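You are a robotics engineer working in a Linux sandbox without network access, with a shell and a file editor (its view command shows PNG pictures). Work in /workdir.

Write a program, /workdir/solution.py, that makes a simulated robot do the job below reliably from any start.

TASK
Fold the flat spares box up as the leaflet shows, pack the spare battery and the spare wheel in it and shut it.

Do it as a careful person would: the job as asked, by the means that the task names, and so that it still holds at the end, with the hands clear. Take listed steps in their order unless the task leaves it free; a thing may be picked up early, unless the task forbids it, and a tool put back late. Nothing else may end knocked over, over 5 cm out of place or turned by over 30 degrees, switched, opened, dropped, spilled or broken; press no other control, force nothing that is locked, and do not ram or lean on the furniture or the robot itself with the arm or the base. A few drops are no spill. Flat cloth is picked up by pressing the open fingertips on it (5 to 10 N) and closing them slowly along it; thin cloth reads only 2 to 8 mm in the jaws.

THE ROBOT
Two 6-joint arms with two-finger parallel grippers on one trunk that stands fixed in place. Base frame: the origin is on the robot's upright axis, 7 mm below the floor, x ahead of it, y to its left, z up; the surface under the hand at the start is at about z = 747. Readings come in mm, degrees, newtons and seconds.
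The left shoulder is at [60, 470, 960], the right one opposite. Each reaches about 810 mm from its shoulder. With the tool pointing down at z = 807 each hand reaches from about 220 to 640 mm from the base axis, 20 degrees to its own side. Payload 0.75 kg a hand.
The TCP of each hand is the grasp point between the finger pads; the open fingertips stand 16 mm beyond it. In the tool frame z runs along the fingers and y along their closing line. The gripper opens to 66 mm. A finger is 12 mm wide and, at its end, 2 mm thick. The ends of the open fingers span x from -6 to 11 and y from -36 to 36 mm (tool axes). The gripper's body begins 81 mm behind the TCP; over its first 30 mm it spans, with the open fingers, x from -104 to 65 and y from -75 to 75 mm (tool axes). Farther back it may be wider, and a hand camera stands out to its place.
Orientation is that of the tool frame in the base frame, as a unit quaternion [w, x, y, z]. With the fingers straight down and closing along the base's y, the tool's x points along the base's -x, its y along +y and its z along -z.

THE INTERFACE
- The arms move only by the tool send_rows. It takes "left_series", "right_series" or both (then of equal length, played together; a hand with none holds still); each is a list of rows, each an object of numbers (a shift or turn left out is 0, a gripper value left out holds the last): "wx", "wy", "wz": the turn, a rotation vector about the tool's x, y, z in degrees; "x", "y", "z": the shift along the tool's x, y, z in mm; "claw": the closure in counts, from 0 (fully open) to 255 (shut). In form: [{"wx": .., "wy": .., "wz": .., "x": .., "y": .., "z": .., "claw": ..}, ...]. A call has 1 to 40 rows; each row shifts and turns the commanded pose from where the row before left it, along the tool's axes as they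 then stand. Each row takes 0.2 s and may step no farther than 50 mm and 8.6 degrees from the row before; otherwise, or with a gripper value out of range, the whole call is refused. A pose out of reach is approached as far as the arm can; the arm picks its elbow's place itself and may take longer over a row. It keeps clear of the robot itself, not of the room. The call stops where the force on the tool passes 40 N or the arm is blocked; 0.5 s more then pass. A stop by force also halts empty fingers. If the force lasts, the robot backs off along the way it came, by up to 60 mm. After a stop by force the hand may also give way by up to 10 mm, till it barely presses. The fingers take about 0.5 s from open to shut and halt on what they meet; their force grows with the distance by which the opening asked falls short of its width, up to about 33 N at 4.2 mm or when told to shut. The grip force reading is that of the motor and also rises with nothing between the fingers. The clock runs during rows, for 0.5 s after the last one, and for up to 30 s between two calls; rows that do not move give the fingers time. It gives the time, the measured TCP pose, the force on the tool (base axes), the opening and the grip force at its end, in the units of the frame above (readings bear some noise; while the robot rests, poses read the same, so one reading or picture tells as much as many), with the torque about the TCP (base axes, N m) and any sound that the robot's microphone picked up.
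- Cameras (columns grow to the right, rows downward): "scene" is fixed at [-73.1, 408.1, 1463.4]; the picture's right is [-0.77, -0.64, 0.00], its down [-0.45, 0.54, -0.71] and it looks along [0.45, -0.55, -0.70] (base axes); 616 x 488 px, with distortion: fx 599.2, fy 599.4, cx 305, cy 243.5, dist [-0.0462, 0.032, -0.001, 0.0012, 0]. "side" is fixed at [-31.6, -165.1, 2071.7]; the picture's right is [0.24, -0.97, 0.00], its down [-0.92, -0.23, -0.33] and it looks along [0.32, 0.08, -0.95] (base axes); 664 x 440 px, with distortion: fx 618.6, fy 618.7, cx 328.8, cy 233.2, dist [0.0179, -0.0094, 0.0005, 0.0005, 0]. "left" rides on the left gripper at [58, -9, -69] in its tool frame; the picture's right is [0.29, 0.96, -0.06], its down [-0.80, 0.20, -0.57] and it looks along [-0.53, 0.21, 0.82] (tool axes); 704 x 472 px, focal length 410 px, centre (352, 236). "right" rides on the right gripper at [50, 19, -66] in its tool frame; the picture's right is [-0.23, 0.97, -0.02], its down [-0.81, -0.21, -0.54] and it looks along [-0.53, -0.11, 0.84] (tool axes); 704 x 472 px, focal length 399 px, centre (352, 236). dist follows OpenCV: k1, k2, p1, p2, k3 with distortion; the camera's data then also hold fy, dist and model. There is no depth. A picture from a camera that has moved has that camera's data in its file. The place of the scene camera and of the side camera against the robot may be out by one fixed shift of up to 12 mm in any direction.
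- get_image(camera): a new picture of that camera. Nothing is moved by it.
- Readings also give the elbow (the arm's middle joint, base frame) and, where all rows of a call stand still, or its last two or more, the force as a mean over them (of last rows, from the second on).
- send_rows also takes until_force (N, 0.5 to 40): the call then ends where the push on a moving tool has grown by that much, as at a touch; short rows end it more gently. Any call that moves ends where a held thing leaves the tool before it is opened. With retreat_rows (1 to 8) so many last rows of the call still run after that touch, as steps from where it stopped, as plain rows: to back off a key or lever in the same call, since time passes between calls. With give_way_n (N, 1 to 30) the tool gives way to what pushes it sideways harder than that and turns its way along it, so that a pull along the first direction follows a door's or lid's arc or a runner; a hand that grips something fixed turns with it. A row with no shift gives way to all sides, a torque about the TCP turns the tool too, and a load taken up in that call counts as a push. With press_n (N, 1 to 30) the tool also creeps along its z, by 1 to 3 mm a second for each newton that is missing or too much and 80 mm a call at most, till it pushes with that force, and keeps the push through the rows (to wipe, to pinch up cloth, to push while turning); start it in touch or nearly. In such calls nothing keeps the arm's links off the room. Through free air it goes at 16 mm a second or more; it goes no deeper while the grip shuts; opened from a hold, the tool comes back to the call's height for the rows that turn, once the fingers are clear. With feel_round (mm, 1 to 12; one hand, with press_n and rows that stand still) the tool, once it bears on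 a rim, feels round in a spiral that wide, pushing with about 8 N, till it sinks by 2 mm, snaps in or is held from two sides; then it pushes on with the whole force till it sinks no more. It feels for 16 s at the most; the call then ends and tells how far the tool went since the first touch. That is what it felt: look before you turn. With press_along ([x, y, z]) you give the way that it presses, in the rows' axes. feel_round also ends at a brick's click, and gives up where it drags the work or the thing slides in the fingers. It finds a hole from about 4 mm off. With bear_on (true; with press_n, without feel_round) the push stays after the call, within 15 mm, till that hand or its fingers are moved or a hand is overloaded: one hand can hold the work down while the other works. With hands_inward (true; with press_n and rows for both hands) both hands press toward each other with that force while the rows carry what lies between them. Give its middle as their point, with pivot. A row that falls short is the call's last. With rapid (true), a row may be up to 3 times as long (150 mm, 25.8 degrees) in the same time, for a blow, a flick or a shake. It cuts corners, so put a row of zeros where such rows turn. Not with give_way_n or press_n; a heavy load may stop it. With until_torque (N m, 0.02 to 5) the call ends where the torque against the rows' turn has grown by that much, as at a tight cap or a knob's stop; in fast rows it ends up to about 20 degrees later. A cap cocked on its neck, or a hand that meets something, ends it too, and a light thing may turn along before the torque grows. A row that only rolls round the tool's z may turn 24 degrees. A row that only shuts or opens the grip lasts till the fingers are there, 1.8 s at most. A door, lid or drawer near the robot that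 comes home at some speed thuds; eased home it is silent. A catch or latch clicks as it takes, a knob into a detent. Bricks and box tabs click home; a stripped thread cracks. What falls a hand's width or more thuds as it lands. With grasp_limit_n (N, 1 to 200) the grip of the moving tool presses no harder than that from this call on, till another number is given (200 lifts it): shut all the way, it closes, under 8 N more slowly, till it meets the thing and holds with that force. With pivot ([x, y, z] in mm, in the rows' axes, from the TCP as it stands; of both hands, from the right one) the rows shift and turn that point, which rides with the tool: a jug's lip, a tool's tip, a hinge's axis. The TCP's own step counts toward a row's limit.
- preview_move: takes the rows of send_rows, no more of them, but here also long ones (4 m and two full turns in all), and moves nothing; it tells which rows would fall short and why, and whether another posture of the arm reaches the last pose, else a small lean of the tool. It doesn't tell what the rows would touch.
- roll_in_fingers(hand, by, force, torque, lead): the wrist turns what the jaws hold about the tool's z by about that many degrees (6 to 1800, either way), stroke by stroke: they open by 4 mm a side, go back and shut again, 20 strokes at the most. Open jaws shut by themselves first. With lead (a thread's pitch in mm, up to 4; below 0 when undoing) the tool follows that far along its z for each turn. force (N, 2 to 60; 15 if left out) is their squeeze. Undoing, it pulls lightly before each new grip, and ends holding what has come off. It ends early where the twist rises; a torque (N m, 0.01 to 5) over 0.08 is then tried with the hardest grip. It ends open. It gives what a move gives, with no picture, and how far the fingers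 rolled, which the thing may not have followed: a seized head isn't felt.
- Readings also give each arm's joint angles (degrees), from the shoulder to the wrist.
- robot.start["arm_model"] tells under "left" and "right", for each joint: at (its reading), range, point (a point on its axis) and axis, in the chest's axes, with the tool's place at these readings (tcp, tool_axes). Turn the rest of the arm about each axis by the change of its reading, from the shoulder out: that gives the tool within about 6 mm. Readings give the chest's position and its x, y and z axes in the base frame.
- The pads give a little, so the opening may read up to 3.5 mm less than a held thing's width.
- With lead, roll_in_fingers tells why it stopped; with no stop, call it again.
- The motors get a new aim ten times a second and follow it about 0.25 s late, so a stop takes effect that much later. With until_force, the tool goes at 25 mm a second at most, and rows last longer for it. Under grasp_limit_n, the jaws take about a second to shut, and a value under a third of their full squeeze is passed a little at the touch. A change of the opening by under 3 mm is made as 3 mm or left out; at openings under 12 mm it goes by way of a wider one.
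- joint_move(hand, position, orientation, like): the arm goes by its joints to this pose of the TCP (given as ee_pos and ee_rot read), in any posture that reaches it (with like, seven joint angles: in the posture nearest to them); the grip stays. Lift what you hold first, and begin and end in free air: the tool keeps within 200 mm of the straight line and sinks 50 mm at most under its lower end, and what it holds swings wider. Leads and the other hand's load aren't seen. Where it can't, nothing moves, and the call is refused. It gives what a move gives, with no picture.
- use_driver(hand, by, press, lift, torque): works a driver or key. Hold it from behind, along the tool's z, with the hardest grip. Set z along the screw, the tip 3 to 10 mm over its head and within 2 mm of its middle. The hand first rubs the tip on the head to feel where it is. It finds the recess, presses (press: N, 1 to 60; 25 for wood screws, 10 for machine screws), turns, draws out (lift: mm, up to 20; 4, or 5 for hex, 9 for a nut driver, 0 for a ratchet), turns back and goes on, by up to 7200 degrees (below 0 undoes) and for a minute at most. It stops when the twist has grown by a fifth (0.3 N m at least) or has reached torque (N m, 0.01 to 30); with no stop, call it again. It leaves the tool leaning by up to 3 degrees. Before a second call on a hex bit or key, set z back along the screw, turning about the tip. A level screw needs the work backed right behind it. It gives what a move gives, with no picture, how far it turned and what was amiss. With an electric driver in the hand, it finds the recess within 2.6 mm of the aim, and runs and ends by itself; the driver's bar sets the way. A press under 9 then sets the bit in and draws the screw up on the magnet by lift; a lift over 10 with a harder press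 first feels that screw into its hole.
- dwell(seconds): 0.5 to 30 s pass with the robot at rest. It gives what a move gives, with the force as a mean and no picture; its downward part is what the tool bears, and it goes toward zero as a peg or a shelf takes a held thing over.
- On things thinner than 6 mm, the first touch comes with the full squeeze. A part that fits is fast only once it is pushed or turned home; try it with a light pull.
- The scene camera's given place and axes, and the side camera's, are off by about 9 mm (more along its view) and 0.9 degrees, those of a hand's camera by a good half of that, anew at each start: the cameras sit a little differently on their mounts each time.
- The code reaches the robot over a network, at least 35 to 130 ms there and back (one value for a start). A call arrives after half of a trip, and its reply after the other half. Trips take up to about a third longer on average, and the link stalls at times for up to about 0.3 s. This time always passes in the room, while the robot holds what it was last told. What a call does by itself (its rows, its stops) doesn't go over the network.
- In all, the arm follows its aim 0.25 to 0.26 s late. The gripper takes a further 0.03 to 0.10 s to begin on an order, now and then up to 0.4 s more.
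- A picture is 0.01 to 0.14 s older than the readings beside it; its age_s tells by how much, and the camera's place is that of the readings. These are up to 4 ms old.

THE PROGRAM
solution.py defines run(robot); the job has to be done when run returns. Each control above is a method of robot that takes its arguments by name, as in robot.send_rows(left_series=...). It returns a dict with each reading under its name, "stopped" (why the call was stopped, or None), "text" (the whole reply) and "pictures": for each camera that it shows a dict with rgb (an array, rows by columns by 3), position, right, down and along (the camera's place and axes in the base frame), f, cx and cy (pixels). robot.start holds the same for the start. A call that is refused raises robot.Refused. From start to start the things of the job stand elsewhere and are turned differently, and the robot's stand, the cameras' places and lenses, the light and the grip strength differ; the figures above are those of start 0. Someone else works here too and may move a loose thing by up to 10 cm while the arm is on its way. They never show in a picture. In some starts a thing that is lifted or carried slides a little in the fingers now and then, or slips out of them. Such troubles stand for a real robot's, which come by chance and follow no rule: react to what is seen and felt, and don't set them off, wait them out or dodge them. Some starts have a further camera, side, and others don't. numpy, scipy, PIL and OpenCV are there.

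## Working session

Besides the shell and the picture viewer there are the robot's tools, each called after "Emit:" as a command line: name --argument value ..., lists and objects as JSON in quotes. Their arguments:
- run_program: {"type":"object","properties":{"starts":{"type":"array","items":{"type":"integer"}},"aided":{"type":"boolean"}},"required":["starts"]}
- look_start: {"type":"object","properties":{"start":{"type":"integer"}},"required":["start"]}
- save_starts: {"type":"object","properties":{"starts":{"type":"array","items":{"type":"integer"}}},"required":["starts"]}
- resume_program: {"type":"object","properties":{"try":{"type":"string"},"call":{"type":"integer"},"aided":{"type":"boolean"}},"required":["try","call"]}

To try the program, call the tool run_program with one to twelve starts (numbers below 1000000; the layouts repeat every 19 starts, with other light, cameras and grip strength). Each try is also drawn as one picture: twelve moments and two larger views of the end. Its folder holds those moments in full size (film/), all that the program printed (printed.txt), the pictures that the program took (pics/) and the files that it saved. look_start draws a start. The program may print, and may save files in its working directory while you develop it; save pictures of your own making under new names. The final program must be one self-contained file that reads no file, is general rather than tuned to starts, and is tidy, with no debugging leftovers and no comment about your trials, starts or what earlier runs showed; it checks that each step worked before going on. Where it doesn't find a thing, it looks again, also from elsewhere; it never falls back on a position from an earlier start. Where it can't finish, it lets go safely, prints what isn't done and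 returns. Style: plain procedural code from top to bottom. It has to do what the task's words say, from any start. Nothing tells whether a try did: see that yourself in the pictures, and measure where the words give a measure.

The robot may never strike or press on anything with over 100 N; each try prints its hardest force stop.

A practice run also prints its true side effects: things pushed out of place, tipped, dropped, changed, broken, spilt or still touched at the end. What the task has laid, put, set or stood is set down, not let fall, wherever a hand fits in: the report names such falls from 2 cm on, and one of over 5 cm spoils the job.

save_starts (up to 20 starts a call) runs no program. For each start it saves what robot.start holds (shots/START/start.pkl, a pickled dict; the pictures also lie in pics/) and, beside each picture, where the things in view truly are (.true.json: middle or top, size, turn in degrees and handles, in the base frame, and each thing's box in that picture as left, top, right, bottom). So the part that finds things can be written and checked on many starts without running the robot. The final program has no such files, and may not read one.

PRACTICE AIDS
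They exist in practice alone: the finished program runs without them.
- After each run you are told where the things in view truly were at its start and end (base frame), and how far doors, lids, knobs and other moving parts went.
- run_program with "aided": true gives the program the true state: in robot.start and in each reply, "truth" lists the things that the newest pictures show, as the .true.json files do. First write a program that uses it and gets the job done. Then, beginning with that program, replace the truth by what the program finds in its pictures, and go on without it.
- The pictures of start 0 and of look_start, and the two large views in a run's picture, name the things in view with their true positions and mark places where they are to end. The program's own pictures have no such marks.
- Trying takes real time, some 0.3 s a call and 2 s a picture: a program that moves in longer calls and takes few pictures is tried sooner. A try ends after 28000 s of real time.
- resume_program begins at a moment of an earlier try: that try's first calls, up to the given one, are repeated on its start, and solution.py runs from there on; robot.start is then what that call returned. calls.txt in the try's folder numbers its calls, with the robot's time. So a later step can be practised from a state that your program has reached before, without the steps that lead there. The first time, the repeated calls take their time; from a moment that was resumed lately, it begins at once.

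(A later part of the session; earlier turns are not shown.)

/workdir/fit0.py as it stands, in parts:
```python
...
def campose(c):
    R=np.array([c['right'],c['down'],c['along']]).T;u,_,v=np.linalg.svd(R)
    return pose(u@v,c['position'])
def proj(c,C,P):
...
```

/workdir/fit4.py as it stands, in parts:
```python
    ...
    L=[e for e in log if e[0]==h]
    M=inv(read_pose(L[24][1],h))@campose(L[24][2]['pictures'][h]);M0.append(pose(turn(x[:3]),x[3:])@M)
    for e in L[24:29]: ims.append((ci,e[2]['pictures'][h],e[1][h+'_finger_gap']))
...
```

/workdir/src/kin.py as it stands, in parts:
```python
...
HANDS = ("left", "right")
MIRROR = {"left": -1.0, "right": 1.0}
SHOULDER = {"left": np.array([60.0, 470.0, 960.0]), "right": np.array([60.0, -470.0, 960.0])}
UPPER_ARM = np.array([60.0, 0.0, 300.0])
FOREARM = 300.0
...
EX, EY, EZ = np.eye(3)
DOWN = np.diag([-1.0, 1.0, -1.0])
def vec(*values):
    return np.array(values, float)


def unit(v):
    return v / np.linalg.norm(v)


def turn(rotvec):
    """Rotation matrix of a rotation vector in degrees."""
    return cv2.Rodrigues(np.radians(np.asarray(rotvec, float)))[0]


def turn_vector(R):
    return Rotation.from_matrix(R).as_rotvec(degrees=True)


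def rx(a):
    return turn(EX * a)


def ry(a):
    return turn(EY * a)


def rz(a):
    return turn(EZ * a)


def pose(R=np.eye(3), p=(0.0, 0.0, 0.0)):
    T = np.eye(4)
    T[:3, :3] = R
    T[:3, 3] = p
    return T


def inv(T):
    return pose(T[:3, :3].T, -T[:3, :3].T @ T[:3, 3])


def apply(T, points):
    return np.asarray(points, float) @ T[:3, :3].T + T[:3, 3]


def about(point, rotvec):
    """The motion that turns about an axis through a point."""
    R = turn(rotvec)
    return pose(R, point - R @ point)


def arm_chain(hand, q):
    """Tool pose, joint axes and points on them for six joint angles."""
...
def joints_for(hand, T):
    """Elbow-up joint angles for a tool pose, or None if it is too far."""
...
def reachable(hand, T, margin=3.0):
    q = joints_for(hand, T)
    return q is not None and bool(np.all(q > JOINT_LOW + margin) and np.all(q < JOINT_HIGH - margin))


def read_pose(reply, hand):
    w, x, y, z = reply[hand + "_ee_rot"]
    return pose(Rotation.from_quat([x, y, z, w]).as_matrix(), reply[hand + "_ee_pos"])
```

```bash
cd /workdir; sed -i 's/UPPER_ARM = np.array(\[60.0, 0.0, 300.0\])/UPPER_ARM = np.array([59.55, 0.0, 300.0])/' src/kin.py
cat > src/model.py <<'E'


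# ---------------------------------------------------------------- the box and the fingers
# Box frame: origin under the middle of the floor panel, y toward the front wall, z up.

CARD = 3.0


def both_sides(half):
    return half + [(-x, y) for x, y in reversed(half)]


def make_panels():
    """name -> (parent, point on the crease, way that the flat panel points, outline)."""
    panels = {
        "floor": (None, (0, 0), EY, both_sides([(91.5, 96.6), (91.5, -96.6)])),
        "front": ("floor", (0, 96.6), EY, both_sides([(93, 144.6), (93, 101), (91.3, 96.6)])),
        "rim": ("front", (0, 144.6), EY, both_sides([(88.7, 151.3), (88.7, 144.6)])),
        "inner": ("rim", (0, 151.3), EY, both_sides(
            [(32.8, 197.4), (34.8, 200.4), (65.9, 200.4), (67.9, 197.4), (85.8, 197.4), (88.7, 151.3)])),
        "back": ("floor", (0, -96.6), -EY, both_sides([(91.5, -96.6), (91.5, -144.8)])),
        "lid": ("back", (0, -144.8), -EY, both_sides([(87.3, -144.8), (87.3, -328)])),
        "flap": ("lid", (0, -328), -EY, both_sides([(82.3, -328), (70.4, -367.4)])),
    }
    for side, s in (("near", -1), ("far", 1)):
        for name, parent, (x, y), out, outline in (
                ("side", "floor", (91.5, 0), s * EX, [(91.5, 93), (139.5, 93), (139.5, -93), (91.5, -93)]),
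                ("front ear", side + " side", (116, 93), EY,
                 [(94.7, 93), (94.7, 153), (127.6, 153), (137.6, 133), (137.6, 93)]),
                ("back ear", side + " side", (116, -93), -EY,
                 [(137.6, -93), (137.6, -128.3), (127.6, -148.6), (94.7, -148.6), (94.7, -93)]),
                ("wing", "lid", (87.3, -236), s * EX,
                 [(87.3, -150.3), (94.4, -152), (102.2, -157), (109.6, -164.7), (118, -177.1), (126.9, -194.6),
                  (126.9, -305.6), (87.3, -321.2)])):
            panels[side + " " + name] = (parent, (s * x, y), out, [(s * u, v) for u, v in outline][::s])
    return {name: (parent, vec(*point, CARD / 2), out, np.array(outline, float))
            for name, (parent, point, out, outline) in panels.items()}


PANELS = make_panels()
CREASES = list(PANELS)[1:]
SLOTS = [np.array([(s * 32.1, 87.8), (s * 68.6, 87.8), (s * 68.6, 92.3), (s * 32.1, 92.3)][::s]) for s in (1, -1)]


def inside(outline, points):
    a, b = outline, np.roll(outline, -1, 0)
    x, y = points[:, :1], points[:, 1:2]
    crossing = a[:, 0] + (y - a[:, 1]) * (b[:, 0] - a[:, 0]) / (b[:, 1] - a[:, 1] + 1e-9)
    return (((a[:, 1] > y) != (b[:, 1] > y)) & (x < crossing)).sum(1) % 2 == 1


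def make_edge_points():
    """Points along all outlines: panel number, place, outward normal, and whether the card is cut there."""
    rows = []
    for number, outline in [*enumerate(p[3] for p in PANELS.values()), (0, SLOTS[0]), (0, SLOTS[1])]:
        for a, b in zip(outline, np.roll(outline, -1, 0)):
            count = int(np.linalg.norm(b - a) / 4)
            along = unit(b - a)
            rows += [(number, *(a + (b - a) * (k + 0.5) / count), 0, -along[1], along[0], 0) for k in range(count)]
    rows = np.array(rows)
    beyond = rows[:, 1:3] + 0.8 * rows[:, 4:6]
    joined = np.any([inside(p[3], beyond) & (rows[:, 0] != k) for k, p in enumerate(PANELS.values())], axis=0)
    return rows[:, 0].astype(int), rows[:, 1:4], rows[:, 4:7], ~joined


EDGE_PANEL, EDGE_POINT, EDGE_NORMAL, EDGE_CUT = make_edge_points()

TIP = vec(3.4, 0.0, 16.2)
FINGER = np.array([(-1.6, 0, 16.2), (8.4, 0, 16.2), (-1.6, 1.5, 16.2), (8.4, 1.5, 16.2),
                   (-16.6, 4.2, -25), (15.3, 4.2, -25), (-16.6, 20.1, -25), (16.4, 20.1, -25)])
OPEN = 66.0


def panel_poses(box, angles):
    """For each panel, the map from its place in the flat blank to the room."""
    poses = {"floor": box}
    for name, angle in zip(CREASES, angles):
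        parent, point, out, _ = PANELS[name]
        poses[name] = poses[parent] @ about(point, vec(out[1], -out[0], 0) * angle)
    return poses


# ---------------------------------------------------------------- what is known
# One Gaussian estimate holds the box, its creases, and the errors of the joints and the cameras.

def make_layout():
    spreads = {"box": [100, 100, 12, 30], "tilt": [0.01] * 3, "shake": [0.1] * 3 + [0.4] * 3}
    spreads.update({name: [0.01] for name in CREASES})
    for hand in HANDS:
        spreads[hand + " joints"] = [1.0, 0.6, 0.6, 2.5, 1.5, 3.0]
        spreads[hand] = [0.5] * 3 + [6.0] * 3
    for camera in ("scene", "side"):
        spreads[camera] = [1.0] * 3 + [12.0] * 3
    ends = np.cumsum([len(s) for s in spreads.values()])
    places = {name: np.arange(end - len(s), end) for (name, s), end in zip(spreads.items(), ends)}
    return places, np.concatenate(list(spreads.values()))


AT, SPREAD = make_layout()
AT_CREASES = np.concatenate([AT[name] for name in CREASES])
state = {}


def box_pose(x=None):
    x = state["x"] if x is None else x
    px, py, pz, yaw = x[AT["box"]]
    roll, pitch, lift = x[AT["tilt"]]
    return pose(rz(yaw) @ turn((roll, pitch, 0)), (px, py, pz + lift))


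def panels_now(x=None):
    x = state["x"] if x is None else x
    return panel_poses(box_pose(x), x[AT_CREASES])


def angle(name):
    return float(state["x"][AT[name][0]])


def table_z():
    return state["x"][AT["box"][2]]


def loosen(name, spread):
    """Note that a part of the estimate may have changed by about so much."""
    state["P"][AT[name], AT[name]] += np.square(spread)


def expect(name, value, spread):
    state["x"][AT[name]] = value
    loosen(name, spread)


def true_tool(hand, read, joints, x):
    """Where the tool is, given where it is read."""
    return arm_chain(hand, joints + x[AT[hand + " joints"]])[0] @ inv(arm_chain(hand, joints)[0]) @ read


def read_joints(hand):
    return np.delete(state["reply"][hand + "_joint angles"], 2)


def tool_now(hand):
    return true_tool(hand, read_pose(state["reply"], hand), read_joints(hand), state["x"])


def gap_now(hand):
    return state["reply"][hand + "_finger_gap"]
E
cat > src/motion.py <<'E'


# ---------------------------------------------------------------- moving
# The joints stick and sag, so each aim is set beyond the wanted angle by the joint's dead band.

def gravity_load(hand, q):
    T, axes, points = arm_chain(hand, q)
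    masses = ((1, 0.3 * points[1] + 0.7 * points[2]), (2, 0.45 * points[2] + 0.55 * points[3]),
              (5, apply(T, (-8, 0, -110))))
    return sum(0.00785 * (np.cross(p - points, -EZ) * axes).sum(1) * (np.arange(6) <= link) for link, p in masses)


def between(T0, T1, t, point=TIP):
    """The pose a part t of the way, with a point of the tool going straight."""
    R = T0[:3, :3] @ turn(turn_vector(T0[:3, :3].T @ T1[:3, :3]) * t)
    return pose(R, apply(T0, point) * (1 - t) + apply(T1, point) * t - R @ point)


def line(T0, T1, step):
    swing = np.linalg.norm(turn_vector(T0[:3, :3].T @ T1[:3, :3]))
    length = np.linalg.norm(apply(T1, TIP) - apply(T0, TIP))
    count = int(max(1, np.ceil(length / step), np.ceil(swing / min(6.0, step * 0.7))))
    return [between(T0, T1, (k + 1) / count) for k in range(count)]


def aims_for(hand, path, from_reading):
    """The poses to command so that the tool truly follows the path."""
    arm = state[hand]
    offsets = state["x"][AT[hand + " joints"]]
    at = joints_for(hand, tool_now(hand) if from_reading else arm["want"])
    aims = []
    for T in path:
        q = joints_for(hand, T)
        if q is None or at is None:
            raise RuntimeError("the %s hand cannot reach its work" % hand)
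        moves = np.abs(q - at) > 0.04
        arm["way"] = np.where(moves, np.sign(q - at), arm["way"] * 0.7)
        at = np.where(moves, q, at)
        load = gravity_load(hand, q)
        band = vec(0.14, 0.42, 0.28, 0.08, 0.16, 0.16) + vec(0, 0.09, 0.04, 0, 0, 0) * np.abs(load)
        aim = arm_chain(hand, q - offsets - 0.15 * load + band * arm["way"])[0]
        aim[:3, 3] -= arm["bias"]
        aims.append(aim)
    return aims


def rows_to(hand, aim, gap):
    arm = state[hand]
    step = inv(arm["aim"]) @ aim
    count = int(max(np.linalg.norm(step[:3, 3]) / 48, np.linalg.norm(turn_vector(step[:3, :3])) / 8.4)) + 1
    rows, start = [], arm["aim"]
    for k in range(count):
        T = between(start, aim, (k + 1) / count, np.zeros(3))
        step = inv(arm["aim"]) @ T
        values = [*step[:3, 3], *turn_vector(step[:3, :3]), np.clip(255 * (1 - gap / OPEN), 0, 255)]
        rows.append(dict(zip(("x", "y", "z", "wx", "wy", "wz", "claw"), map(float, values))))
        arm["aim"] = T
    return rows


def follow(hand, path, gap=None, from_reading=False, **options):
    """Move a hand through true poses, one to a row. gap is one opening or one for each pose."""
    arm = state[hand]
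    gaps = np.broadcast_to(arm["gap"] if gap is None else gap, len(path))
    rows = [row for aim, g in zip(aims_for(hand, path, from_reading), gaps) for row in rows_to(hand, aim, g)]
    arm["want"], arm["gap"] = path[-1], float(gaps[-1])
    for k in range(0, len(rows), 40):
        state["reply"] = state["robot"].send_rows(**{hand + "_series": rows[k:k + 40]}, **options)
        if state["reply"]["stopped"]:
            print("STOPPED", state["reply"]["stopped"])
            arm["aim"] = read_pose(state["reply"], hand)
            arm["bias"] = np.zeros(3)
            arm["want"] = tool_now(hand)
            return False
    return True


def move(hand, *poses, step=30.0, gap=None, **options):
    path = [state[hand]["want"]]
    for T in poses:
        path += line(path[-1], T, step)
    return follow(hand, path[1:], gap, **options)


def miss(hand):
    return apply(tool_now(hand), TIP) - apply(state[hand]["want"], TIP)


def settle(hand, tolerance=1.0):
    """In free air, bring the hand closer to where it is wanted."""
    for _ in range(4):
        error = miss(hand)
        if np.abs(error).max() < tolerance:
            break
        state[hand]["bias"] += error * (0.9 if np.linalg.norm(error) > 4 else 0.6)
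        follow(hand, [state[hand]["want"]] * 2, from_reading=True)


def tool_at(point, R, tool_point=TIP):
    return pose(R, point - R @ tool_point)


def rest_pose(hand):
    return pose(DOWN, (340, -MIRROR[hand] * 420, 1040))


def begin(robot):
    start = robot.start
    state.update(robot=robot, reply=start, x=np.zeros(len(SPREAD)), P=np.diag(SPREAD ** 2),
                 fixed=[name for name in ("scene", "side") if name in start["pictures"]])
    state["x"][AT["box"][2]] = 742.0
    for hand in HANDS:
        T = read_pose(start, hand)
        state[hand] = dict(aim=pose(DOWN, T[:3, 3] + 6.5 * EZ), want=T, way=np.zeros(6), bias=np.zeros(3), gap=OPEN,
                           mount=inv(T) @ given_camera(start["pictures"][hand]))
E
cat > src/vision.py <<'E'


# ---------------------------------------------------------------- seeing

def given_camera(picture):
    u, _, v = np.linalg.svd(np.array([picture["right"], picture["down"], picture["along"]], float).T)
    return pose(u @ v, picture["position"])


def camera_mount(view, x):
    error = x[AT[view["name"]]]
    return pose(turn(error[:3]), error[3:]) @ view["mount"]


def camera_pose(view, x):
    name, shake = view["name"], x[AT["shake"]]
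    if name not in HANDS:
        error = x[AT[name]]
        return view["given"] @ pose(turn(error[:3]), error[3:])
    tool = true_tool(name, view["given"] @ inv(view["mount"]), view["joints"], x)
    return tool @ pose(turn(shake[:3]), shake[3:]) @ camera_mount(view, x)


def project(view, camera, points):
    p = (points - camera[:3, 3]) @ camera[:3, :3]
    depth = np.maximum(p[..., 2], 1.0)
    u, v = p[..., 0] / depth, p[..., 1] / depth
    if "dist" in view:
        k1, k2, p1, p2, k3 = view["dist"]
        r2 = np.minimum(u * u + v * v, 1.0)
        radial = 1 + r2 * (k1 + r2 * (k2 + r2 * k3))
        u, v = (u * radial + 2 * p1 * u * v + p2 * (r2 + 2 * u * u),
                v * radial + p1 * (r2 + 2 * v * v) + 2 * p2 * u * v)
    return np.stack([u * view["f"] + view["cx"] - 0.5, v * view.get("fy", view["f"]) + view["cy"] - 0.5], -1)


def sample(image, pixels):
    """The image at pixels given as a grid; 0 outside the picture."""
    return cv2.remap(image, np.clip(pixels, -9, 9999).astype(np.float32), None, cv2.INTER_LINEAR)


def finger_corners(gap, side, length=1.0):
    corners = np.vstack([FINGER[:4], FINGER[:4] + (FINGER[4:] - FINGER[:4]) * length])
    return (corners + EY * gap / 2) * (1, side, 1)


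def table_grid(step):
    return np.stack(np.meshgrid(np.arange(40, 800, step), np.arange(-800, 600, step), [table_z()],
                                indexing="ij"), -1)[:, :, 0]


def prepare(name, picture):
    """A picture with its colours set against the table's white and a mask of what the fingers leave free."""
    view = dict(picture, name=name, given=given_camera(picture))
    rgb = cv2.GaussianBlur(picture["rgb"].astype(np.float32), (0, 0), 0.7)
    free = np.zeros(rgb.shape[:2], np.uint8)
    free[4:-4, 4:-4] = 1
    if name in HANDS:
        view.update(mount=state[name]["mount"], joints=read_joints(name), gap=gap_now(name))
        for side in (-1, 1):
            outline = project(view, camera_mount(view, state["x"]), finger_corners(view["gap"], side, 1.9))
            cv2.fillConvexPoly(free, cv2.convexHull(outline.astype(np.int32)), 0)
        free = cv2.erode(free, np.ones((9, 9)))
    view["free"] = free.astype(np.float32)
    pixels = project(view, camera_pose(view, state["x"]), table_grid(6))
    colours = sample(rgb, pixels)[sample(view["free"], pixels) > 0.99]
    if len(colours) < 50:
        colours = rgb[free > 0]
    light = colours[colours.sum(1) > 0.5 * np.percentile(colours.sum(1), 90)]
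    white = np.median(light[light[:, 2] >= np.percentile(light[:, 2], 93)], axis=0)
    view["colour"] = rgb / np.maximum(white, 1)
    red, green, blue = np.moveaxis(view["colour"], 2, 0)
    view["yellow"] = (red + green) / 2 - blue
    view["light"] = view["colour"].max(2)
    tan = view["yellow"] / (view["light"] + 0.05)
    lit = (view["light"] > 0.3) * view["free"]
    view["card"] = np.clip((tan - 0.17) / 0.07, -1, 1) * lit * (green > 0.55 * red)
    return view


def take(name):
    return prepare(name, state["robot"].get_image(camera=name)["pictures"][name])


def strongest_step(image, pixels, normals, reach):
    """Along each normal, where the image falls most steeply, and by how much."""
    offsets = np.arange(-reach - 1, reach + 1.1, 0.5)
    profile = sample(image, pixels[:, None] + normals[:, None] * offsets[:, None])
    fall = profile[:, :-2] - profile[:, 2:]
    best = fall.argmax(1)
    k, rows = np.clip(best, 1, fall.shape[1] - 2), np.arange(len(fall))
    a, b, c = fall[rows, k - 1], fall[rows, k], fall[rows, k + 1]
    shift = offsets[k + 1] + 0.25 * np.clip((c - a) / (2 * b - a - c + 1e-6), -1, 1)
    return pixels + normals * shift[:, None], b * (best == k)


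def improve(x, residuals, places, scale, noise):
    """A robust Gauss-Newton step on the residuals and the present estimate; gives the new mean and covariance."""
    r = residuals(x)
    J = np.zeros((len(r), len(x)))
    for k in places:
        nudged = x.copy()
        nudged[k] += 0.02
        J[:, k] = (residuals(nudged) - r) / 0.02
    known = np.linalg.inv(state["P"])
    step = np.zeros(len(x))
    for _ in range(6):
        weights = 1 / (1 + ((r + J @ step) / scale) ** 2) / noise ** 2
        H = known + J.T @ (J * weights[:, None])
        step = -np.linalg.solve(H, known @ (x - state["x"]) + J.T @ (weights * r))
    return x + step, np.linalg.inv(H)


def fit_fingers(view):
    """Find how the hand camera sits from the outline of the fingertips."""
    x, places = state["x"].copy(), AT[view["name"]]
    dark = -np.log(view["light"] + 0.3)
    points, ahead = [], []
    for side in (-1, 1):
        corners = finger_corners(view["gap"], side)
        outline = project(view, camera_mount(view, x), corners).astype(np.float32)
        hull = cv2.convexHull(outline, returnPoints=False).ravel()
        for a, b in zip(hull, np.roll(hull, -1)):
            count = 0 if min(a, b) > 3 else int(min(20, np.linalg.norm(outline[a] - outline[b]) / 4))
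            points += [corners[a] + (corners[b] - corners[a]) * (k + 0.5) / count for k in range(count)]
            ahead += [unit(corners[b] - corners[a])] * count
    points, ahead = np.array(points), np.array(ahead)
    mount = camera_mount(view, x)
    along = project(view, mount, points + ahead) - project(view, mount, points)
    normals = along[:, ::-1] * (1, -1) / np.linalg.norm(along, axis=1)[:, None]
    spread = min(4.0, np.sqrt(np.diag(state["P"])[places[3:]]).max())
    shifts = np.stack(np.meshgrid(*[np.linspace(-3.5, 3.5, 21) * spread] * 3), -1).reshape(-1, 3)
    pixels = project(view, mount, points - shifts[:, None])
    limit = np.array(dark.shape[::-1]) - 1
    contrast = sample(dark, np.clip(pixels - 5 * normals, 0, limit)) - sample(dark, np.clip(pixels + 5 * normals, 0, limit))
    x[places[3:]] += shifts[np.minimum(contrast, 0.3).sum(1).argmax()]
    for reach in (10, 6, 3, 3):
        found, strength = strongest_step(dark, project(view, camera_mount(view, x), points), normals, reach)
        good = (strength > 0.04) & np.all((found > 3) & (found < limit - 3), axis=1)

        def residuals(y):
            return ((project(view, camera_mount(view, y), points) - found) * normals).sum(1)[good]

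        x, P = improve(x, residuals, places, reach / 4, 2.0)
    quality = np.sum(np.abs(residuals(x)) < 1.2) / len(points)
    if quality > 0.6:
        state.update(x=x, P=P)
    return quality


def edge_points(x, chosen, heights):
    T = np.array(list(panels_now(x).values()))[EDGE_PANEL[chosen]]
    points = np.einsum("nij,nj->ni", T[:, :3, :3], EDGE_POINT[chosen] + np.outer(heights, EZ)) + T[:, :3, 3]
    return points, np.einsum("nij,nj->ni", T[:, :3, :3], EDGE_NORMAL[chosen]), T[:, :3, 2]


def picture_normals(view, camera, points, outward, up):
    pixels = project(view, camera, points)
    along = project(view, camera, points + np.cross(outward, up)) - pixels
    normals = along[:, ::-1] * (1, -1) / (np.linalg.norm(along, axis=1)[:, None] + 1e-9)
    side = ((project(view, camera, points + outward) - pixels) * normals).sum(1)
    return pixels, normals * np.sign(side)[:, None]


def find_blank(views):
    """Search the whole table for the outline of the flat blank; gives how well it matches."""
    step = 5
    grid = table_grid(step)
    seen = sum(sample(v["card"], project(v, camera_pose(v, state["x"]), grid)) for v in views)
    seen = cv2.copyMakeBorder(np.clip(seen, -1, 1), 85, 85, 85, 85, cv2.BORDER_CONSTANT)
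    best = (-np.inf,)
    for yaw in range(-180, 180, 3):
        shape = np.zeros((171, 171), np.float32)
        for _, _, _, outline in PANELS.values():
            corners = outline @ rz(yaw)[:2, :2].T / step + 85
            cv2.fillPoly(shape, [np.round(corners[:, ::-1]).astype(np.int32)], 1)
        match = cv2.matchTemplate(seen, 2 * shape - cv2.dilate(shape, np.ones((11, 11))), cv2.TM_CCORR)
        cell = np.unravel_index(match.argmax(), match.shape)
        best = max(best, (match.max() / shape.sum(), *grid[cell], yaw))
    expect("box", best[1:], [30, 30, 0, 8])
    return best[0]


def fit_flat(view, shift, swing):
    x = state["x"].copy()
    camera = camera_pose(view, x)
    chosen = np.flatnonzero(EDGE_CUT)
    heights = np.full(len(chosen), CARD)
    points, outward, up = edge_points(x, chosen[::2], heights[::2])
    shifts = np.stack(np.meshgrid(*[np.arange(-shift, shift + 1, 3.0)] * 2, [0.0]), -1).reshape(-1, 1, 3)
    best = (-np.inf,)
    for yaw in np.arange(-swing, swing + 0.1, 1.5):
        T = about(box_pose(x)[:3, 3], EZ * yaw)
        on, off = (sample(view["card"], project(view, camera, apply(T, points + d * outward) + shifts)) for d in (-5, 5))
        score = np.minimum(on, -off).clip(0).sum(1) + np.minimum(on, 0).sum(1)
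        best = max(best, (score.max(), *shifts[score.argmax(), 0], yaw))
    x[AT["box"]] += best[1:]
    name = view["name"]
    places = np.concatenate([AT[n] for n in ["box", name] + ([name + " joints", "shake"] if name in HANDS else [])])
    for reach in (12, 8, 5, 3, 2) if name in HANDS else (5, 3, 2):
        pixels, normals = picture_normals(view, camera_pose(view, x), *edge_points(x, chosen, heights))
        found, strength = strongest_step(view["yellow"], pixels, normals, reach)
        shown = sample(view["free"], pixels[None])[0] > 0.99
        good = shown & (strength > 0.03)

        def residuals(y):
            pixels = project(view, camera_pose(view, y), edge_points(y, chosen[good], heights[good])[0])
            return ((pixels - found[good]) * normals[good]).sum(1)

        x, P = improve(x, residuals, places, reach / 4, 1.0)
    hits = np.sum(np.abs(residuals(x)) < 0.8)
    print("fit", name, hits, shown.sum(), np.round(best[1:], 1), x[AT["box"]].round(1), x[AT["shake"]].round(2))
    if hits > max(40, 0.3 * shown.sum()):
        shake = AT["shake"]
        x[shake], P[shake], P[:, shake] = 0, 0, 0
        P[shake, shake] = SPREAD[shake] ** 2
        state.update(x=x, P=P)
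        return True
    return False
E
cat > src/dev.py <<'E'


# ---- development harness
import pickle, base64, traceback, zlib
np.set_printoptions(suppress=True, linewidth=200, precision=1)
LOG = []
class Spy:
    def __init__(s, robot, n=0):
        s.r, s.n, s.start, s.Refused, s.truth = robot, n, robot.start, robot.Refused, {}
    def __getattr__(s, name):
        def call(**a):
            s.n += 1
            r = getattr(s.r, name)(**a)
            if name == 'get_image':
                s.truth = {t['name']: t for t in r.get('truth', [])}
                LOG.append(dict(n=s.n, name=a['camera'], pic=r['pictures'][a['camera']], truth=s.truth, state=snapshot()))
            for l in r['text'].split('\n'):
                if name != 'get_image' and not l.startswith(('left', 'right', 'chest', 'time_s', 'truth')) and name != 'preview_move': print('   #%d' % s.n, l[:200])
            return r
        return call
def snapshot():
    return pickle.dumps({k: v for k, v in state.items() if k != 'robot' and k != 'reply'} | {'reply': {k: v for k, v in state['reply'].items() if k not in ('pictures', 'truth')}})
def mark(name):
    print('MARK', name, state['robot'].n, 't', state['reply']['time_s'])
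    open('mark_%s.pkl' % name, 'wb').write(pickle.dumps((state['robot'].n, snapshot())))
TRUE = {'front wall': 'front', 'wall top': 'rim', 'inner wall': 'inner', 'back wall': 'back', 'lid': 'lid', 'lid flap': 'flap'}
for a_, b_ in (('right', 'near'), ('left', 'far')):
    TRUE.update({a_ + ' side': b_ + ' side', a_ + ' front ear': b_ + ' front ear', a_ + ' back ear': b_ + ' back ear', a_ + ' lid wing': b_ + ' wing'})
def truth_text(T):
    b = T.get('flat spares box', {})
    return 'box %s %s tilt %s ' % (b.get('centre'), (b.get('yaw', 0)) % 360 - 180, b.get('tilt')) + ', '.join('%s %.0f' % (TRUE[k[16:]], t['now']) for k, t in T.items() if k[16:] in TRUE and abs(t['now']) > .5)
def peek(label='', cam='side', hand=None):
    state['robot'].get_image(camera=cam)
    print('  T#%d' % state['robot'].n, label, truth_text(state['robot'].truth), *(('| miss', miss(hand), 'F', state['reply'][hand + '_force'], 'gap', gap_now(hand), state['reply'][hand + '_grasp_force']) if hand else ()))
def run(robot):
    import sys, io
    out = sys.stdout; sys.stdout = open('out.txt', 'w')
    try:
        if RESUME:
            n, s = pickle.loads(zlib.decompress(base64.b64decode(RESUME)))
            state.update(pickle.loads(s)); state['robot'] = Spy(robot, n)
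        else:
            begin(Spy(robot))
        main()
    except Exception:
        traceback.print_exc(file=sys.stdout)
    sys.stdout.close(); sys.stdout = out
    pickle.dump(LOG, open('log.pkl', 'wb'))
E
cat > build.py <<'E'
import sys,base64,zlib,pickle,os
# build.py expfile [markfile]
parts=['kin','model','motion','vision']+[p for p in('work',) if os.path.exists(f'src/{p}.py')]+['dev',sys.argv[1]]
s=''.join(open(f'src/{p}.py').read() for p in parts)
r=None
if len(sys.argv)>2:
    b=open(sys.argv[2],'rb').read(); r=base64.b64encode(zlib.compress(b)).decode(); print('resume at call',pickle.loads(b)[0])
open('solution.py','w').write(s+f'\nRESUME={r!r}\nFROM={(sys.argv[2].split("mark_")[1][:-4] if r else None)!r}\n')
E
cat > src/exp3.py <<'E'

def view_pose(hand, target, R, distance):
    mount = state[hand]["mount"]
    return pose(R, target - R @ (mount[:3, 3] + unit(mount[:3, 2] - 0.15 * mount[:3, 1]) * distance))
def calibrate():
    S = state['robot'].start
    views = [prepare(n, S['pictures'][n]) for n in state['fixed']]
    print('blank', find_blank(views), state['x'][AT['box']])
    for h in HANDS: print('fingers', fit_fingers(prepare(h, S['pictures'][h])), state['x'][AT[h]])
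    for v in views: fit_flat(v, 30, 4.5)
    for h, o in (('right', 'left'), ('left', 'right')):
        move(o, rest_pose(o)); settle(o)
        s = MIRROR[h]
        for k, (lean, pitch, yaw, dist) in enumerate(((15, 20, 0, 330), (25, 0, -80, 300), (0, 0, 80, 300), (20, -15, 170, 300), (35, 10, 0, 240))):
            target = apply(box_pose(), (0, -20 if h == 'right' else 90, 0))
            T = view_pose(h, target, rx(s * lean) @ ry(pitch) @ rz(s * yaw) @ DOWN, dist)
            while not reachable(h, T, 5): T[:3, 3] += 10 * unit(SHOULDER[h] - T[:3, 3])
            move(h, T); m = miss(h); settle(h); print('miss', m, miss(h), state[h]['bias'])
            v = take(h); fit_fingers(v); fit_flat(v, 45 if k < 2 else 15, 7.5 if k < 2 else 3)
        print(h, state['x'][AT[h + ' joints']].round(2).tolist(), state['x'][AT[h]].round(2).tolist())
    move('left', rest_pose('left'))
    for n in state['fixed']: fit_flat(take(n), 3, 0)
    move('right', tool_at(apply(box_pose(), (-100, -30, 120)), rz(90) @ DOWN))
    mark('cal')
def main():
    if not RESUME: calibrate()
    h = 'right'; B = box_pose()
    R = B[:3, :3] @ rz(90) @ DOWN
    # press test on the floor panel
    move(h, tool_at(apply(B, (0, 0, 15)), R)); settle(h, .6)
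    for z in (8, 5, 3, 1, -2, -5, -8, -12, -8, -4, 0, 3, 6, 15):
        move(h, tool_at(apply(B, (0, 0, z)), R), step=3)
        print(z, apply(inv(B) @ tool_now(h), TIP), state['reply'][h + '_force'])
    for x in range(270, 150, -15):
        for yaw in (0, 90, 180):
            T = tool_at(vec(x, -200, table_z() + 5), rz(yaw - .1) @ DOWN); d = inv(state[h]['aim']) @ T
            r = state['robot'].preview_move(right_series=[dict(zip(("x", "y", "z", "wx", "wy", "wz"), map(float, [*d[:3, 3], *turn_vector(d[:3, :3])])))])
            print(x, yaw, r['text'][:250])
E
python3 build.py exp3
```

```text
(no output)
```

Emit:
run_program --starts '[10]' --aided true

```text
start 10: the program ran to its end; ended at 61 s after 39 calls; force stops 0; side effects: none; picture: runs/005_start10/film.png
truly, at the start (base frame, mm): flat spares box middle [390.0, -187.0, 735.0], turned 179.0 degrees; spare battery middle [449.0, 105.0, 743.0], turned -31.0 degrees; flat spares box inside top [390.0, -189.0, 737.0], turned 179.0 degrees; spare wheel middle [343.0, 54.0, 743.0], turned -85.0 degrees; flat spares box right side middle [274.0, -185.0, 735.0], turned to 0.0 degrees (shut 90.0, open 0.0); flat spares box right front ear middle [276.0, -63.0, 735.0], turned to -0.0 degrees (shut 90.0, open 0.0); flat spares box front wall middle [392.0, -66.0, 735.0], turned to -0.0 degrees (shut 90.0, open 0.0); flat spares box wall top middle [392.0, -39.0, 735.0], turned to -0.0 degrees (shut 90.0, open 0.0); flat spares box right back ear middle [272.0, -305.0, 735.0], turned to 0.0 degrees (shut 90.0, open 0.0); flat spares box back wall middle [388.0, -308.0, 735.0], turned to -0.0 degrees (shut 90.0, open 0.0); flat spares box inner wall middle [392.0, -12.0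, 735.0], turned to 0.0 degrees (shut 90.0, open 0.0); flat spares box left side middle [505.0, -189.0, 735.0], turned to 0.0 degrees (shut 90.0, open 0.0); flat spares box left front ear middle [507.0, -66.0, 735.0], turned to -0.0 degrees (shut 90.0, open 0.0); flat spares box left back ear middle [503.0, -309.0, 735.0], turned to 0.0 degrees (shut 90.0, open 0.0); flat spares box right lid wing middle [280.0, -425.0, 735.0], turned to 0.0 degrees (shut 90.0, open 0.0); flat spares box lid middle [386.0, -423.0, 735.0], turned to 0.0 degrees (shut 90.0, open 0.0)
truly, at the end (base frame, mm): flat spares box middle [390.0, -187.0, 735.0], turned 179.0 degrees; spare battery middle [449.0, 105.0, 743.0], turned -31.0 degrees; flat spares box inside top [390.0, -189.0, 737.0], turned 179.0 degrees; spare wheel middle [343.0, 54.0, 743.0], turned -85.0 degrees; flat spares box front wall middle [392.0, -66.0, 735.0], turned to -0.0 degrees (shut 90.0, open 0.0); flat spares box wall top middle [392.0, -39.0, 735.0], turned to -0.0 degrees (shut 90.0, open 0.0); flat spares box inner wall middle [392.0, -12.0, 735.0], turned to 0.0 degrees (shut 90.0, open 0.0); flat spares box right front ear middle [276.0, -63.0, 735.0], turned to -0.0 degrees (shut 90.0, open 0.0); flat spares box left front ear middle [507.0, -66.0, 735.0], turned to -0.0 degrees (shut 90.0, open 0.0); flat spares box right side middle [274.0, -185.0, 735.0], turned to 0.0 degrees (shut 90.0, open 0.0); flat spares box left side middle [505.0, -189.0, 735.0], turned to 0.0 degrees (shut 90.0, open 0.0); flat spares box lid middle [386.0, -423.0, 735.0], turned to 0.0 degrees (shut 90.0, open 0.0); flat spares box right lid wing middle [280.0, -425.0, 735.0], turned to 0.0 degrees (shut 90.0, open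 0.0); flat spares box back wall middle [388.0, -308.0, 735.0], turned to -0.0 degrees (shut 90.0, open 0.0); flat spares box lid flap middle [384.0, -534.0, 735.0], turned to 0.0 degrees (shut 90.0, open 0.0); flat spares box right back ear middle [272.0, -305.0, 735.0], turned to 0.0 degrees (shut 90.0, open 0.0)
truly, parts that move: flat spares box right side turns from 90 (shut) to 0 (open) degrees: 0 at the start, 0 to 0 on the way, 0 at the end; flat spares box right front ear turns from 90 (shut) to 0 (open) degrees: -0 at the start, -0 to -0 on the way, -0 at the end; flat spares box front wall turns from 90 (shut) to 0 (open) degrees: -0 at the start, -0 to -0 on the way, -0 at the end; flat spares box wall top turns from 90 (shut) to 0 (open) degrees: -0 at the start, -0 to -0 on the way, -0 at the end; flat spares box right back ear turns from 90 (shut) to 0 (open) degrees: 0 at the start, 0 to 0 on the way, 0 at the end; flat spares box back wall turns from 90 (shut) to 0 (open) degrees: -0 at the start, -0 to -0 on the way, -0 at the end; flat spares box inner wall turns from 90 (shut) to 0 (open) degrees: 0 at the start, 0 to 0 on the way, 0 at the end; flat spares box left side turns from 90 (shut) to 0 (open) degrees: 0 at the start, 0 to 0 on the way, 0 at the end
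```

```bash
cd /workdir; cat $(ls -d runs/* | tail -1)/out.txt
```

```text
blank 0.9152829 [ 380. -200.  742.    0.]
fingers 0.8877551020408163 [-0.1 -0.4  0.1 -7.9 -5.6  2.5]
fingers 0.9215686274509803 [-0.  -0.   0.3  0.7  1.1 -1.6]
fit scene 468 557 [ -3.  -12.    0.   -1.5] [ 382.1 -204.7  747.3   -1.2] [0. 0. 0. 0. 0. 0.]
fit side 387 557 [ 6. 21.  0.  0.] [ 386.5 -198.6  741.5   -1. ] [0. 0. 0. 0. 0. 0.]
miss [ 1.4 -2.8  0.8] [0.3 0.8 0.9] [ 1.2 -1.9  1.1]
fit right 265 289 [ 0.  -9.   0.  -1.5] [ 387.9 -186.7  736.6   -0.9] [-0.  0. -0.  0. -0. -0.]
miss [ 0.8  2.8 -0. ] [ 0.6  0.5 -0.2] [1.2 0.6 0.2]
fit right 145 145 [-3.  0.  0.  0.] [ 388.5 -187.6  734.8   -0.8] [ 0.  -0.  -0.   0.   0.  -0.2]
miss [-0.6 -0.1  0. ] [-0.6 -0.1  0. ] [1.2 0.6 0.2]
fit right 272 298 [ 0. -3.  0.  0.] [ 388.2 -187.6  734.4   -0.8] [-0.1 -0.  -0.   0.   0.1  0. ]
miss [14.4 11.9 -0.6] [13.9 11.8 -0.4] [51.9 43.2 -1.5]
fit right 168 180 [-3.  0.  0.  0.] [ 387.5 -186.8  734.    -0.9] [-0.  -0.  -0.   0.1 -0.1  0. ]
miss [ 33.4 -13.7  -5.3] [-1.9 -0.2 -2.3] [ 86.8  36.8 -12.2]
fit right 186 196 [0. 3. 0. 0.] [ 387.4 -186.8  733.6   -0.9] [-0.  -0.   0.   0.  -0.1 -0. ]
right [-0.44, -0.14, 0.24, 1.19, 0.4, -3.04] [-0.08, -0.04, 0.24, 0.69, 1.12, -1.61]
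miss [2.1 1.3 4. ] [ 1.6 -2.2 10.6] [ 0.2  1.4 -3.1]
fit left 257 261 [ 0.  3.  0. -3.] [ 389.5 -189.2  733.7   -1.3] [ 0. -0. -0.  0.  0.  0.]
miss [ 0.6 -1.7  7.4] [ 0.3 -0.6 -0.7] [ 0.8 -0.1  3.6]
fit left 204 209 [3.  0.  0.  1.5] [ 389.5 -189.3  733.7   -1.3] [-0.   0.  -0.   0.   0.1 -0.1]
Traceback (most recent call last):
  File "solution.py", line 632, in run
    main()
    ~~~~^^
  File "solution.py", line 662, in main
    if not RESUME: calibrate()
                   ~~~~~~~~~^^
  File "solution.py", line 654, in calibrate
    move(h, T); m = miss(h); settle(h); print('miss', m, miss(h), state[h]['bias'])
    ~~~~^^^^^^
  File "solution.py", line 336, in move
    return follow(hand, path[1:], gap, **options)
  File "solution.py", line 319, in follow
    rows = [row for aim, g in zip(aims_for(hand, path, from_reading), gaps) for row in rows_to(hand, aim, g)]
                                  ~~~~~~~~^^^^^^^^^^^^^^^^^^^^^^^^^^
  File "solution.py", line 289, in aims_for
    raise RuntimeError("the %s hand cannot reach its work" % hand)
RuntimeError: the left hand cannot reach its work
```

```bash
cd /workdir; python3 -c "
import pickle
L=pickle.load(open('runs/005_start10/log.pkl','rb'))
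for e in L:
    s=pickle.loads(e['state']); print(e['n'],[l for l in s['reply']['text'].split('\n') if l.startswith(e['name']) and not any(k in l for k in('torque','gap','grasp','elbow'))], s['reply']['stopped'], len(s['reply']))
L=pickle.load(open('runs/002_start0/log.pkl','rb'))
"
cat > plat.py <<'E'
import pickle,numpy as np,cv2
exec(''.join(open(f'src/{p}.py').read() for p in ['kin','model','motion','vision']))
o=[]
for s in (15,16,12):
    S=pickle.load(open(f'shots/{s}/start.pkl','rb'));v=S['pictures']['scene'];im=v['rgb'].copy()
    im=((im/255.)**.6*255).astype(np.uint8)
    for x,z,c in((200,833,(255,0,0)),(200,783,(0,255,0))):
        for y in range(-610,611,20):
            cv2.circle(im,tuple(project(v,given_camera(v),vec(x,y,z)).round().astype(int)),1,c,-1)
    o.append(im)
cv2.imwrite('pics/a.png',np.hstack(o)[...,::-1])
E
python3 plat.py
```

```text
7 ['right_ee_pos: [374.2, -234.5, 991.4]', 'right_ee_rot: [-0.169, -0.023, 0.977, 0.13]', 'right_force: [-2.6, -1.5, 0.2]', 'right_joint angles: [26.0, 14.2, 0.0, 88.0, 21.7, 89.9, 20.9]', "right joints allow a turn about the tool's z of: [150.0, -190.0]"] None 22
11 ['right_ee_pos: [417.5, -211.1, 950.3]', 'right_ee_rot: [-0.133, 0.642, 0.737, 0.163]', 'right_force: [-2.0, -1.9, -5.3]', 'right_joint angles: [26.5, 11.4, 0.0, 100.1, 25.1, 59.0, 97.3]', "right joints allow a turn about the tool's z of: [70.0, -270.0]"] None 22
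13 ['right_ee_pos: [332.7, -279.5, 933.6]', 'right_ee_rot: [0.005, -0.627, 0.779, -0.008]', 'right_force: [7.5, 5.2, 1.2]', 'right_joint angles: [35.5, -0.2, 0.0, 115.3, -1.0, 64.3, -41.7]', "right joints allow a turn about the tool's z of: [210.0, -130.0]"] None 22
19 ['right_ee_pos: [181.9, -417.8, 945.2]', 'right_ee_rot: [-0.165, 0.96, -0.197, 0.108]', 'right_force: [7.1, 1.7, 2.4]', 'right_joint angles: [-2.0, -60.2, 0.0, 156.2, 17.6, 69.0, -163.0]', "right hand out of reach, approached as far as the arm can: row 1 (row 1: the arm would meet the robot's body; short by 16.0 mm and 0.0 degrees)", "right joints allow a turn about the tool's z of: [290.0, 0.0]"] None 23
25 ['right_ee_pos: [356.5, -269.5, 874.4]', 'right_ee_rot: [-0.092, 0.055, 0.951, 0.291]', 'right_force: [2.2, 1.2, -6.7]', 'right_joint angles: [15.1, 11.5, 0.0, 121.6, 44.6, 55.8, -7.1]', "right joints allow a turn about the tool's z of: [180.0, -160.0]"] None 22
36 ['left_ee_pos: [381.7, -2.4, 978.4]', 'left_ee_rot: [-0.164, 0.021, 0.977, -0.138]', 'left_force: [1.9, -0.9, 2.0]', 'left_joint angles: [47.3, 56.8, 0.0, 16.8, 25.8, 106.6, 52.3]', "left joints allow a turn about the tool's z of: [230.0, -120.0]"] None 22
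39 ['left_ee_pos: [371.9, -65.4, 942.5]', 'left_ee_rot: [-0.126, -0.611, 0.764, -0.167]', 'left_force: [-1.6, 0.2, 2.7]', 'left_joint angles: [55.7, 43.5, 0.0, 48.8, 13.8, 67.7, 130.0]', "left joints allow a turn about the tool's z of: [300.0, -40.0]"] None 22
```

View /workdir/pics/a.png

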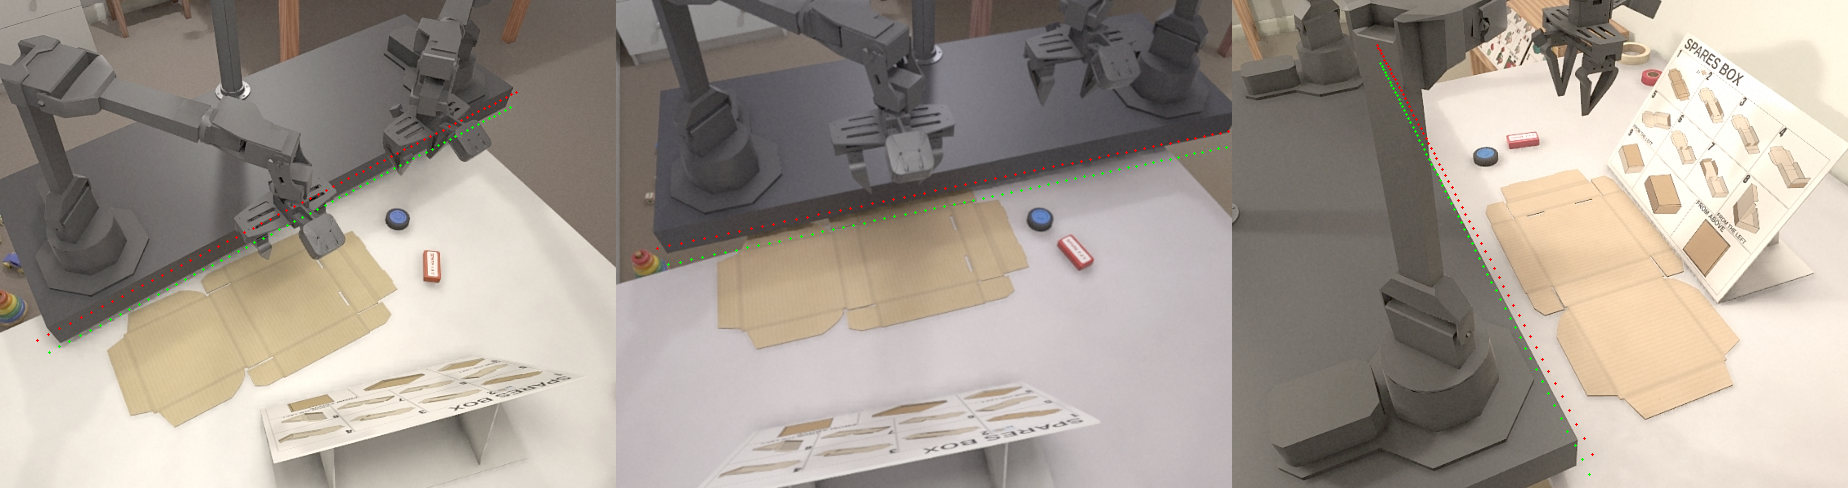

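```bash
cd /workdir; cat > top.py <<'E'
import pickle,numpy as np,cv2
exec(''.join(open(f'src/{p}.py').read() for p in ['kin','model','motion','vision']))
o=[]
for s in range(20):
    S=pickle.load(open(f'shots/{s}/start.pkl','rb'))
    g=np.stack(np.meshgrid(np.arange(900,50,-3.),np.arange(600,-750,-3.),[742.],indexing='ij'),-1)[:,:,0]
    ims=[sample(v['rgb'],project(v,given_camera(v),g)) for v in(S['pictures']['side'],S['pictures']['scene'])]
    im=np.where((ims[0].max(2)<105)[...,None]&(ims[1].max(2)>ims[0].max(2))[...,None],ims[1],ims[0]).copy()
    for x in range(200,900,100): cv2.line(im,(0,(900-x)//3),(450,(900-x)//3),(0,0,255) if x!=500 else(255,0,0),1)
    cv2.line(im,(200,0),(200,300),(255,0,0),1);cv2.putText(im,str(s),(5,270),0,.8,(0,255,0),2)
    o.append(im)
cv2.imwrite('pics/a.png',np.vstack([np.hstack(o[i:i+4]) for i in range(0,20,4)])[...,::-1])
E
python3 top.py
```

```text
(no output)
```

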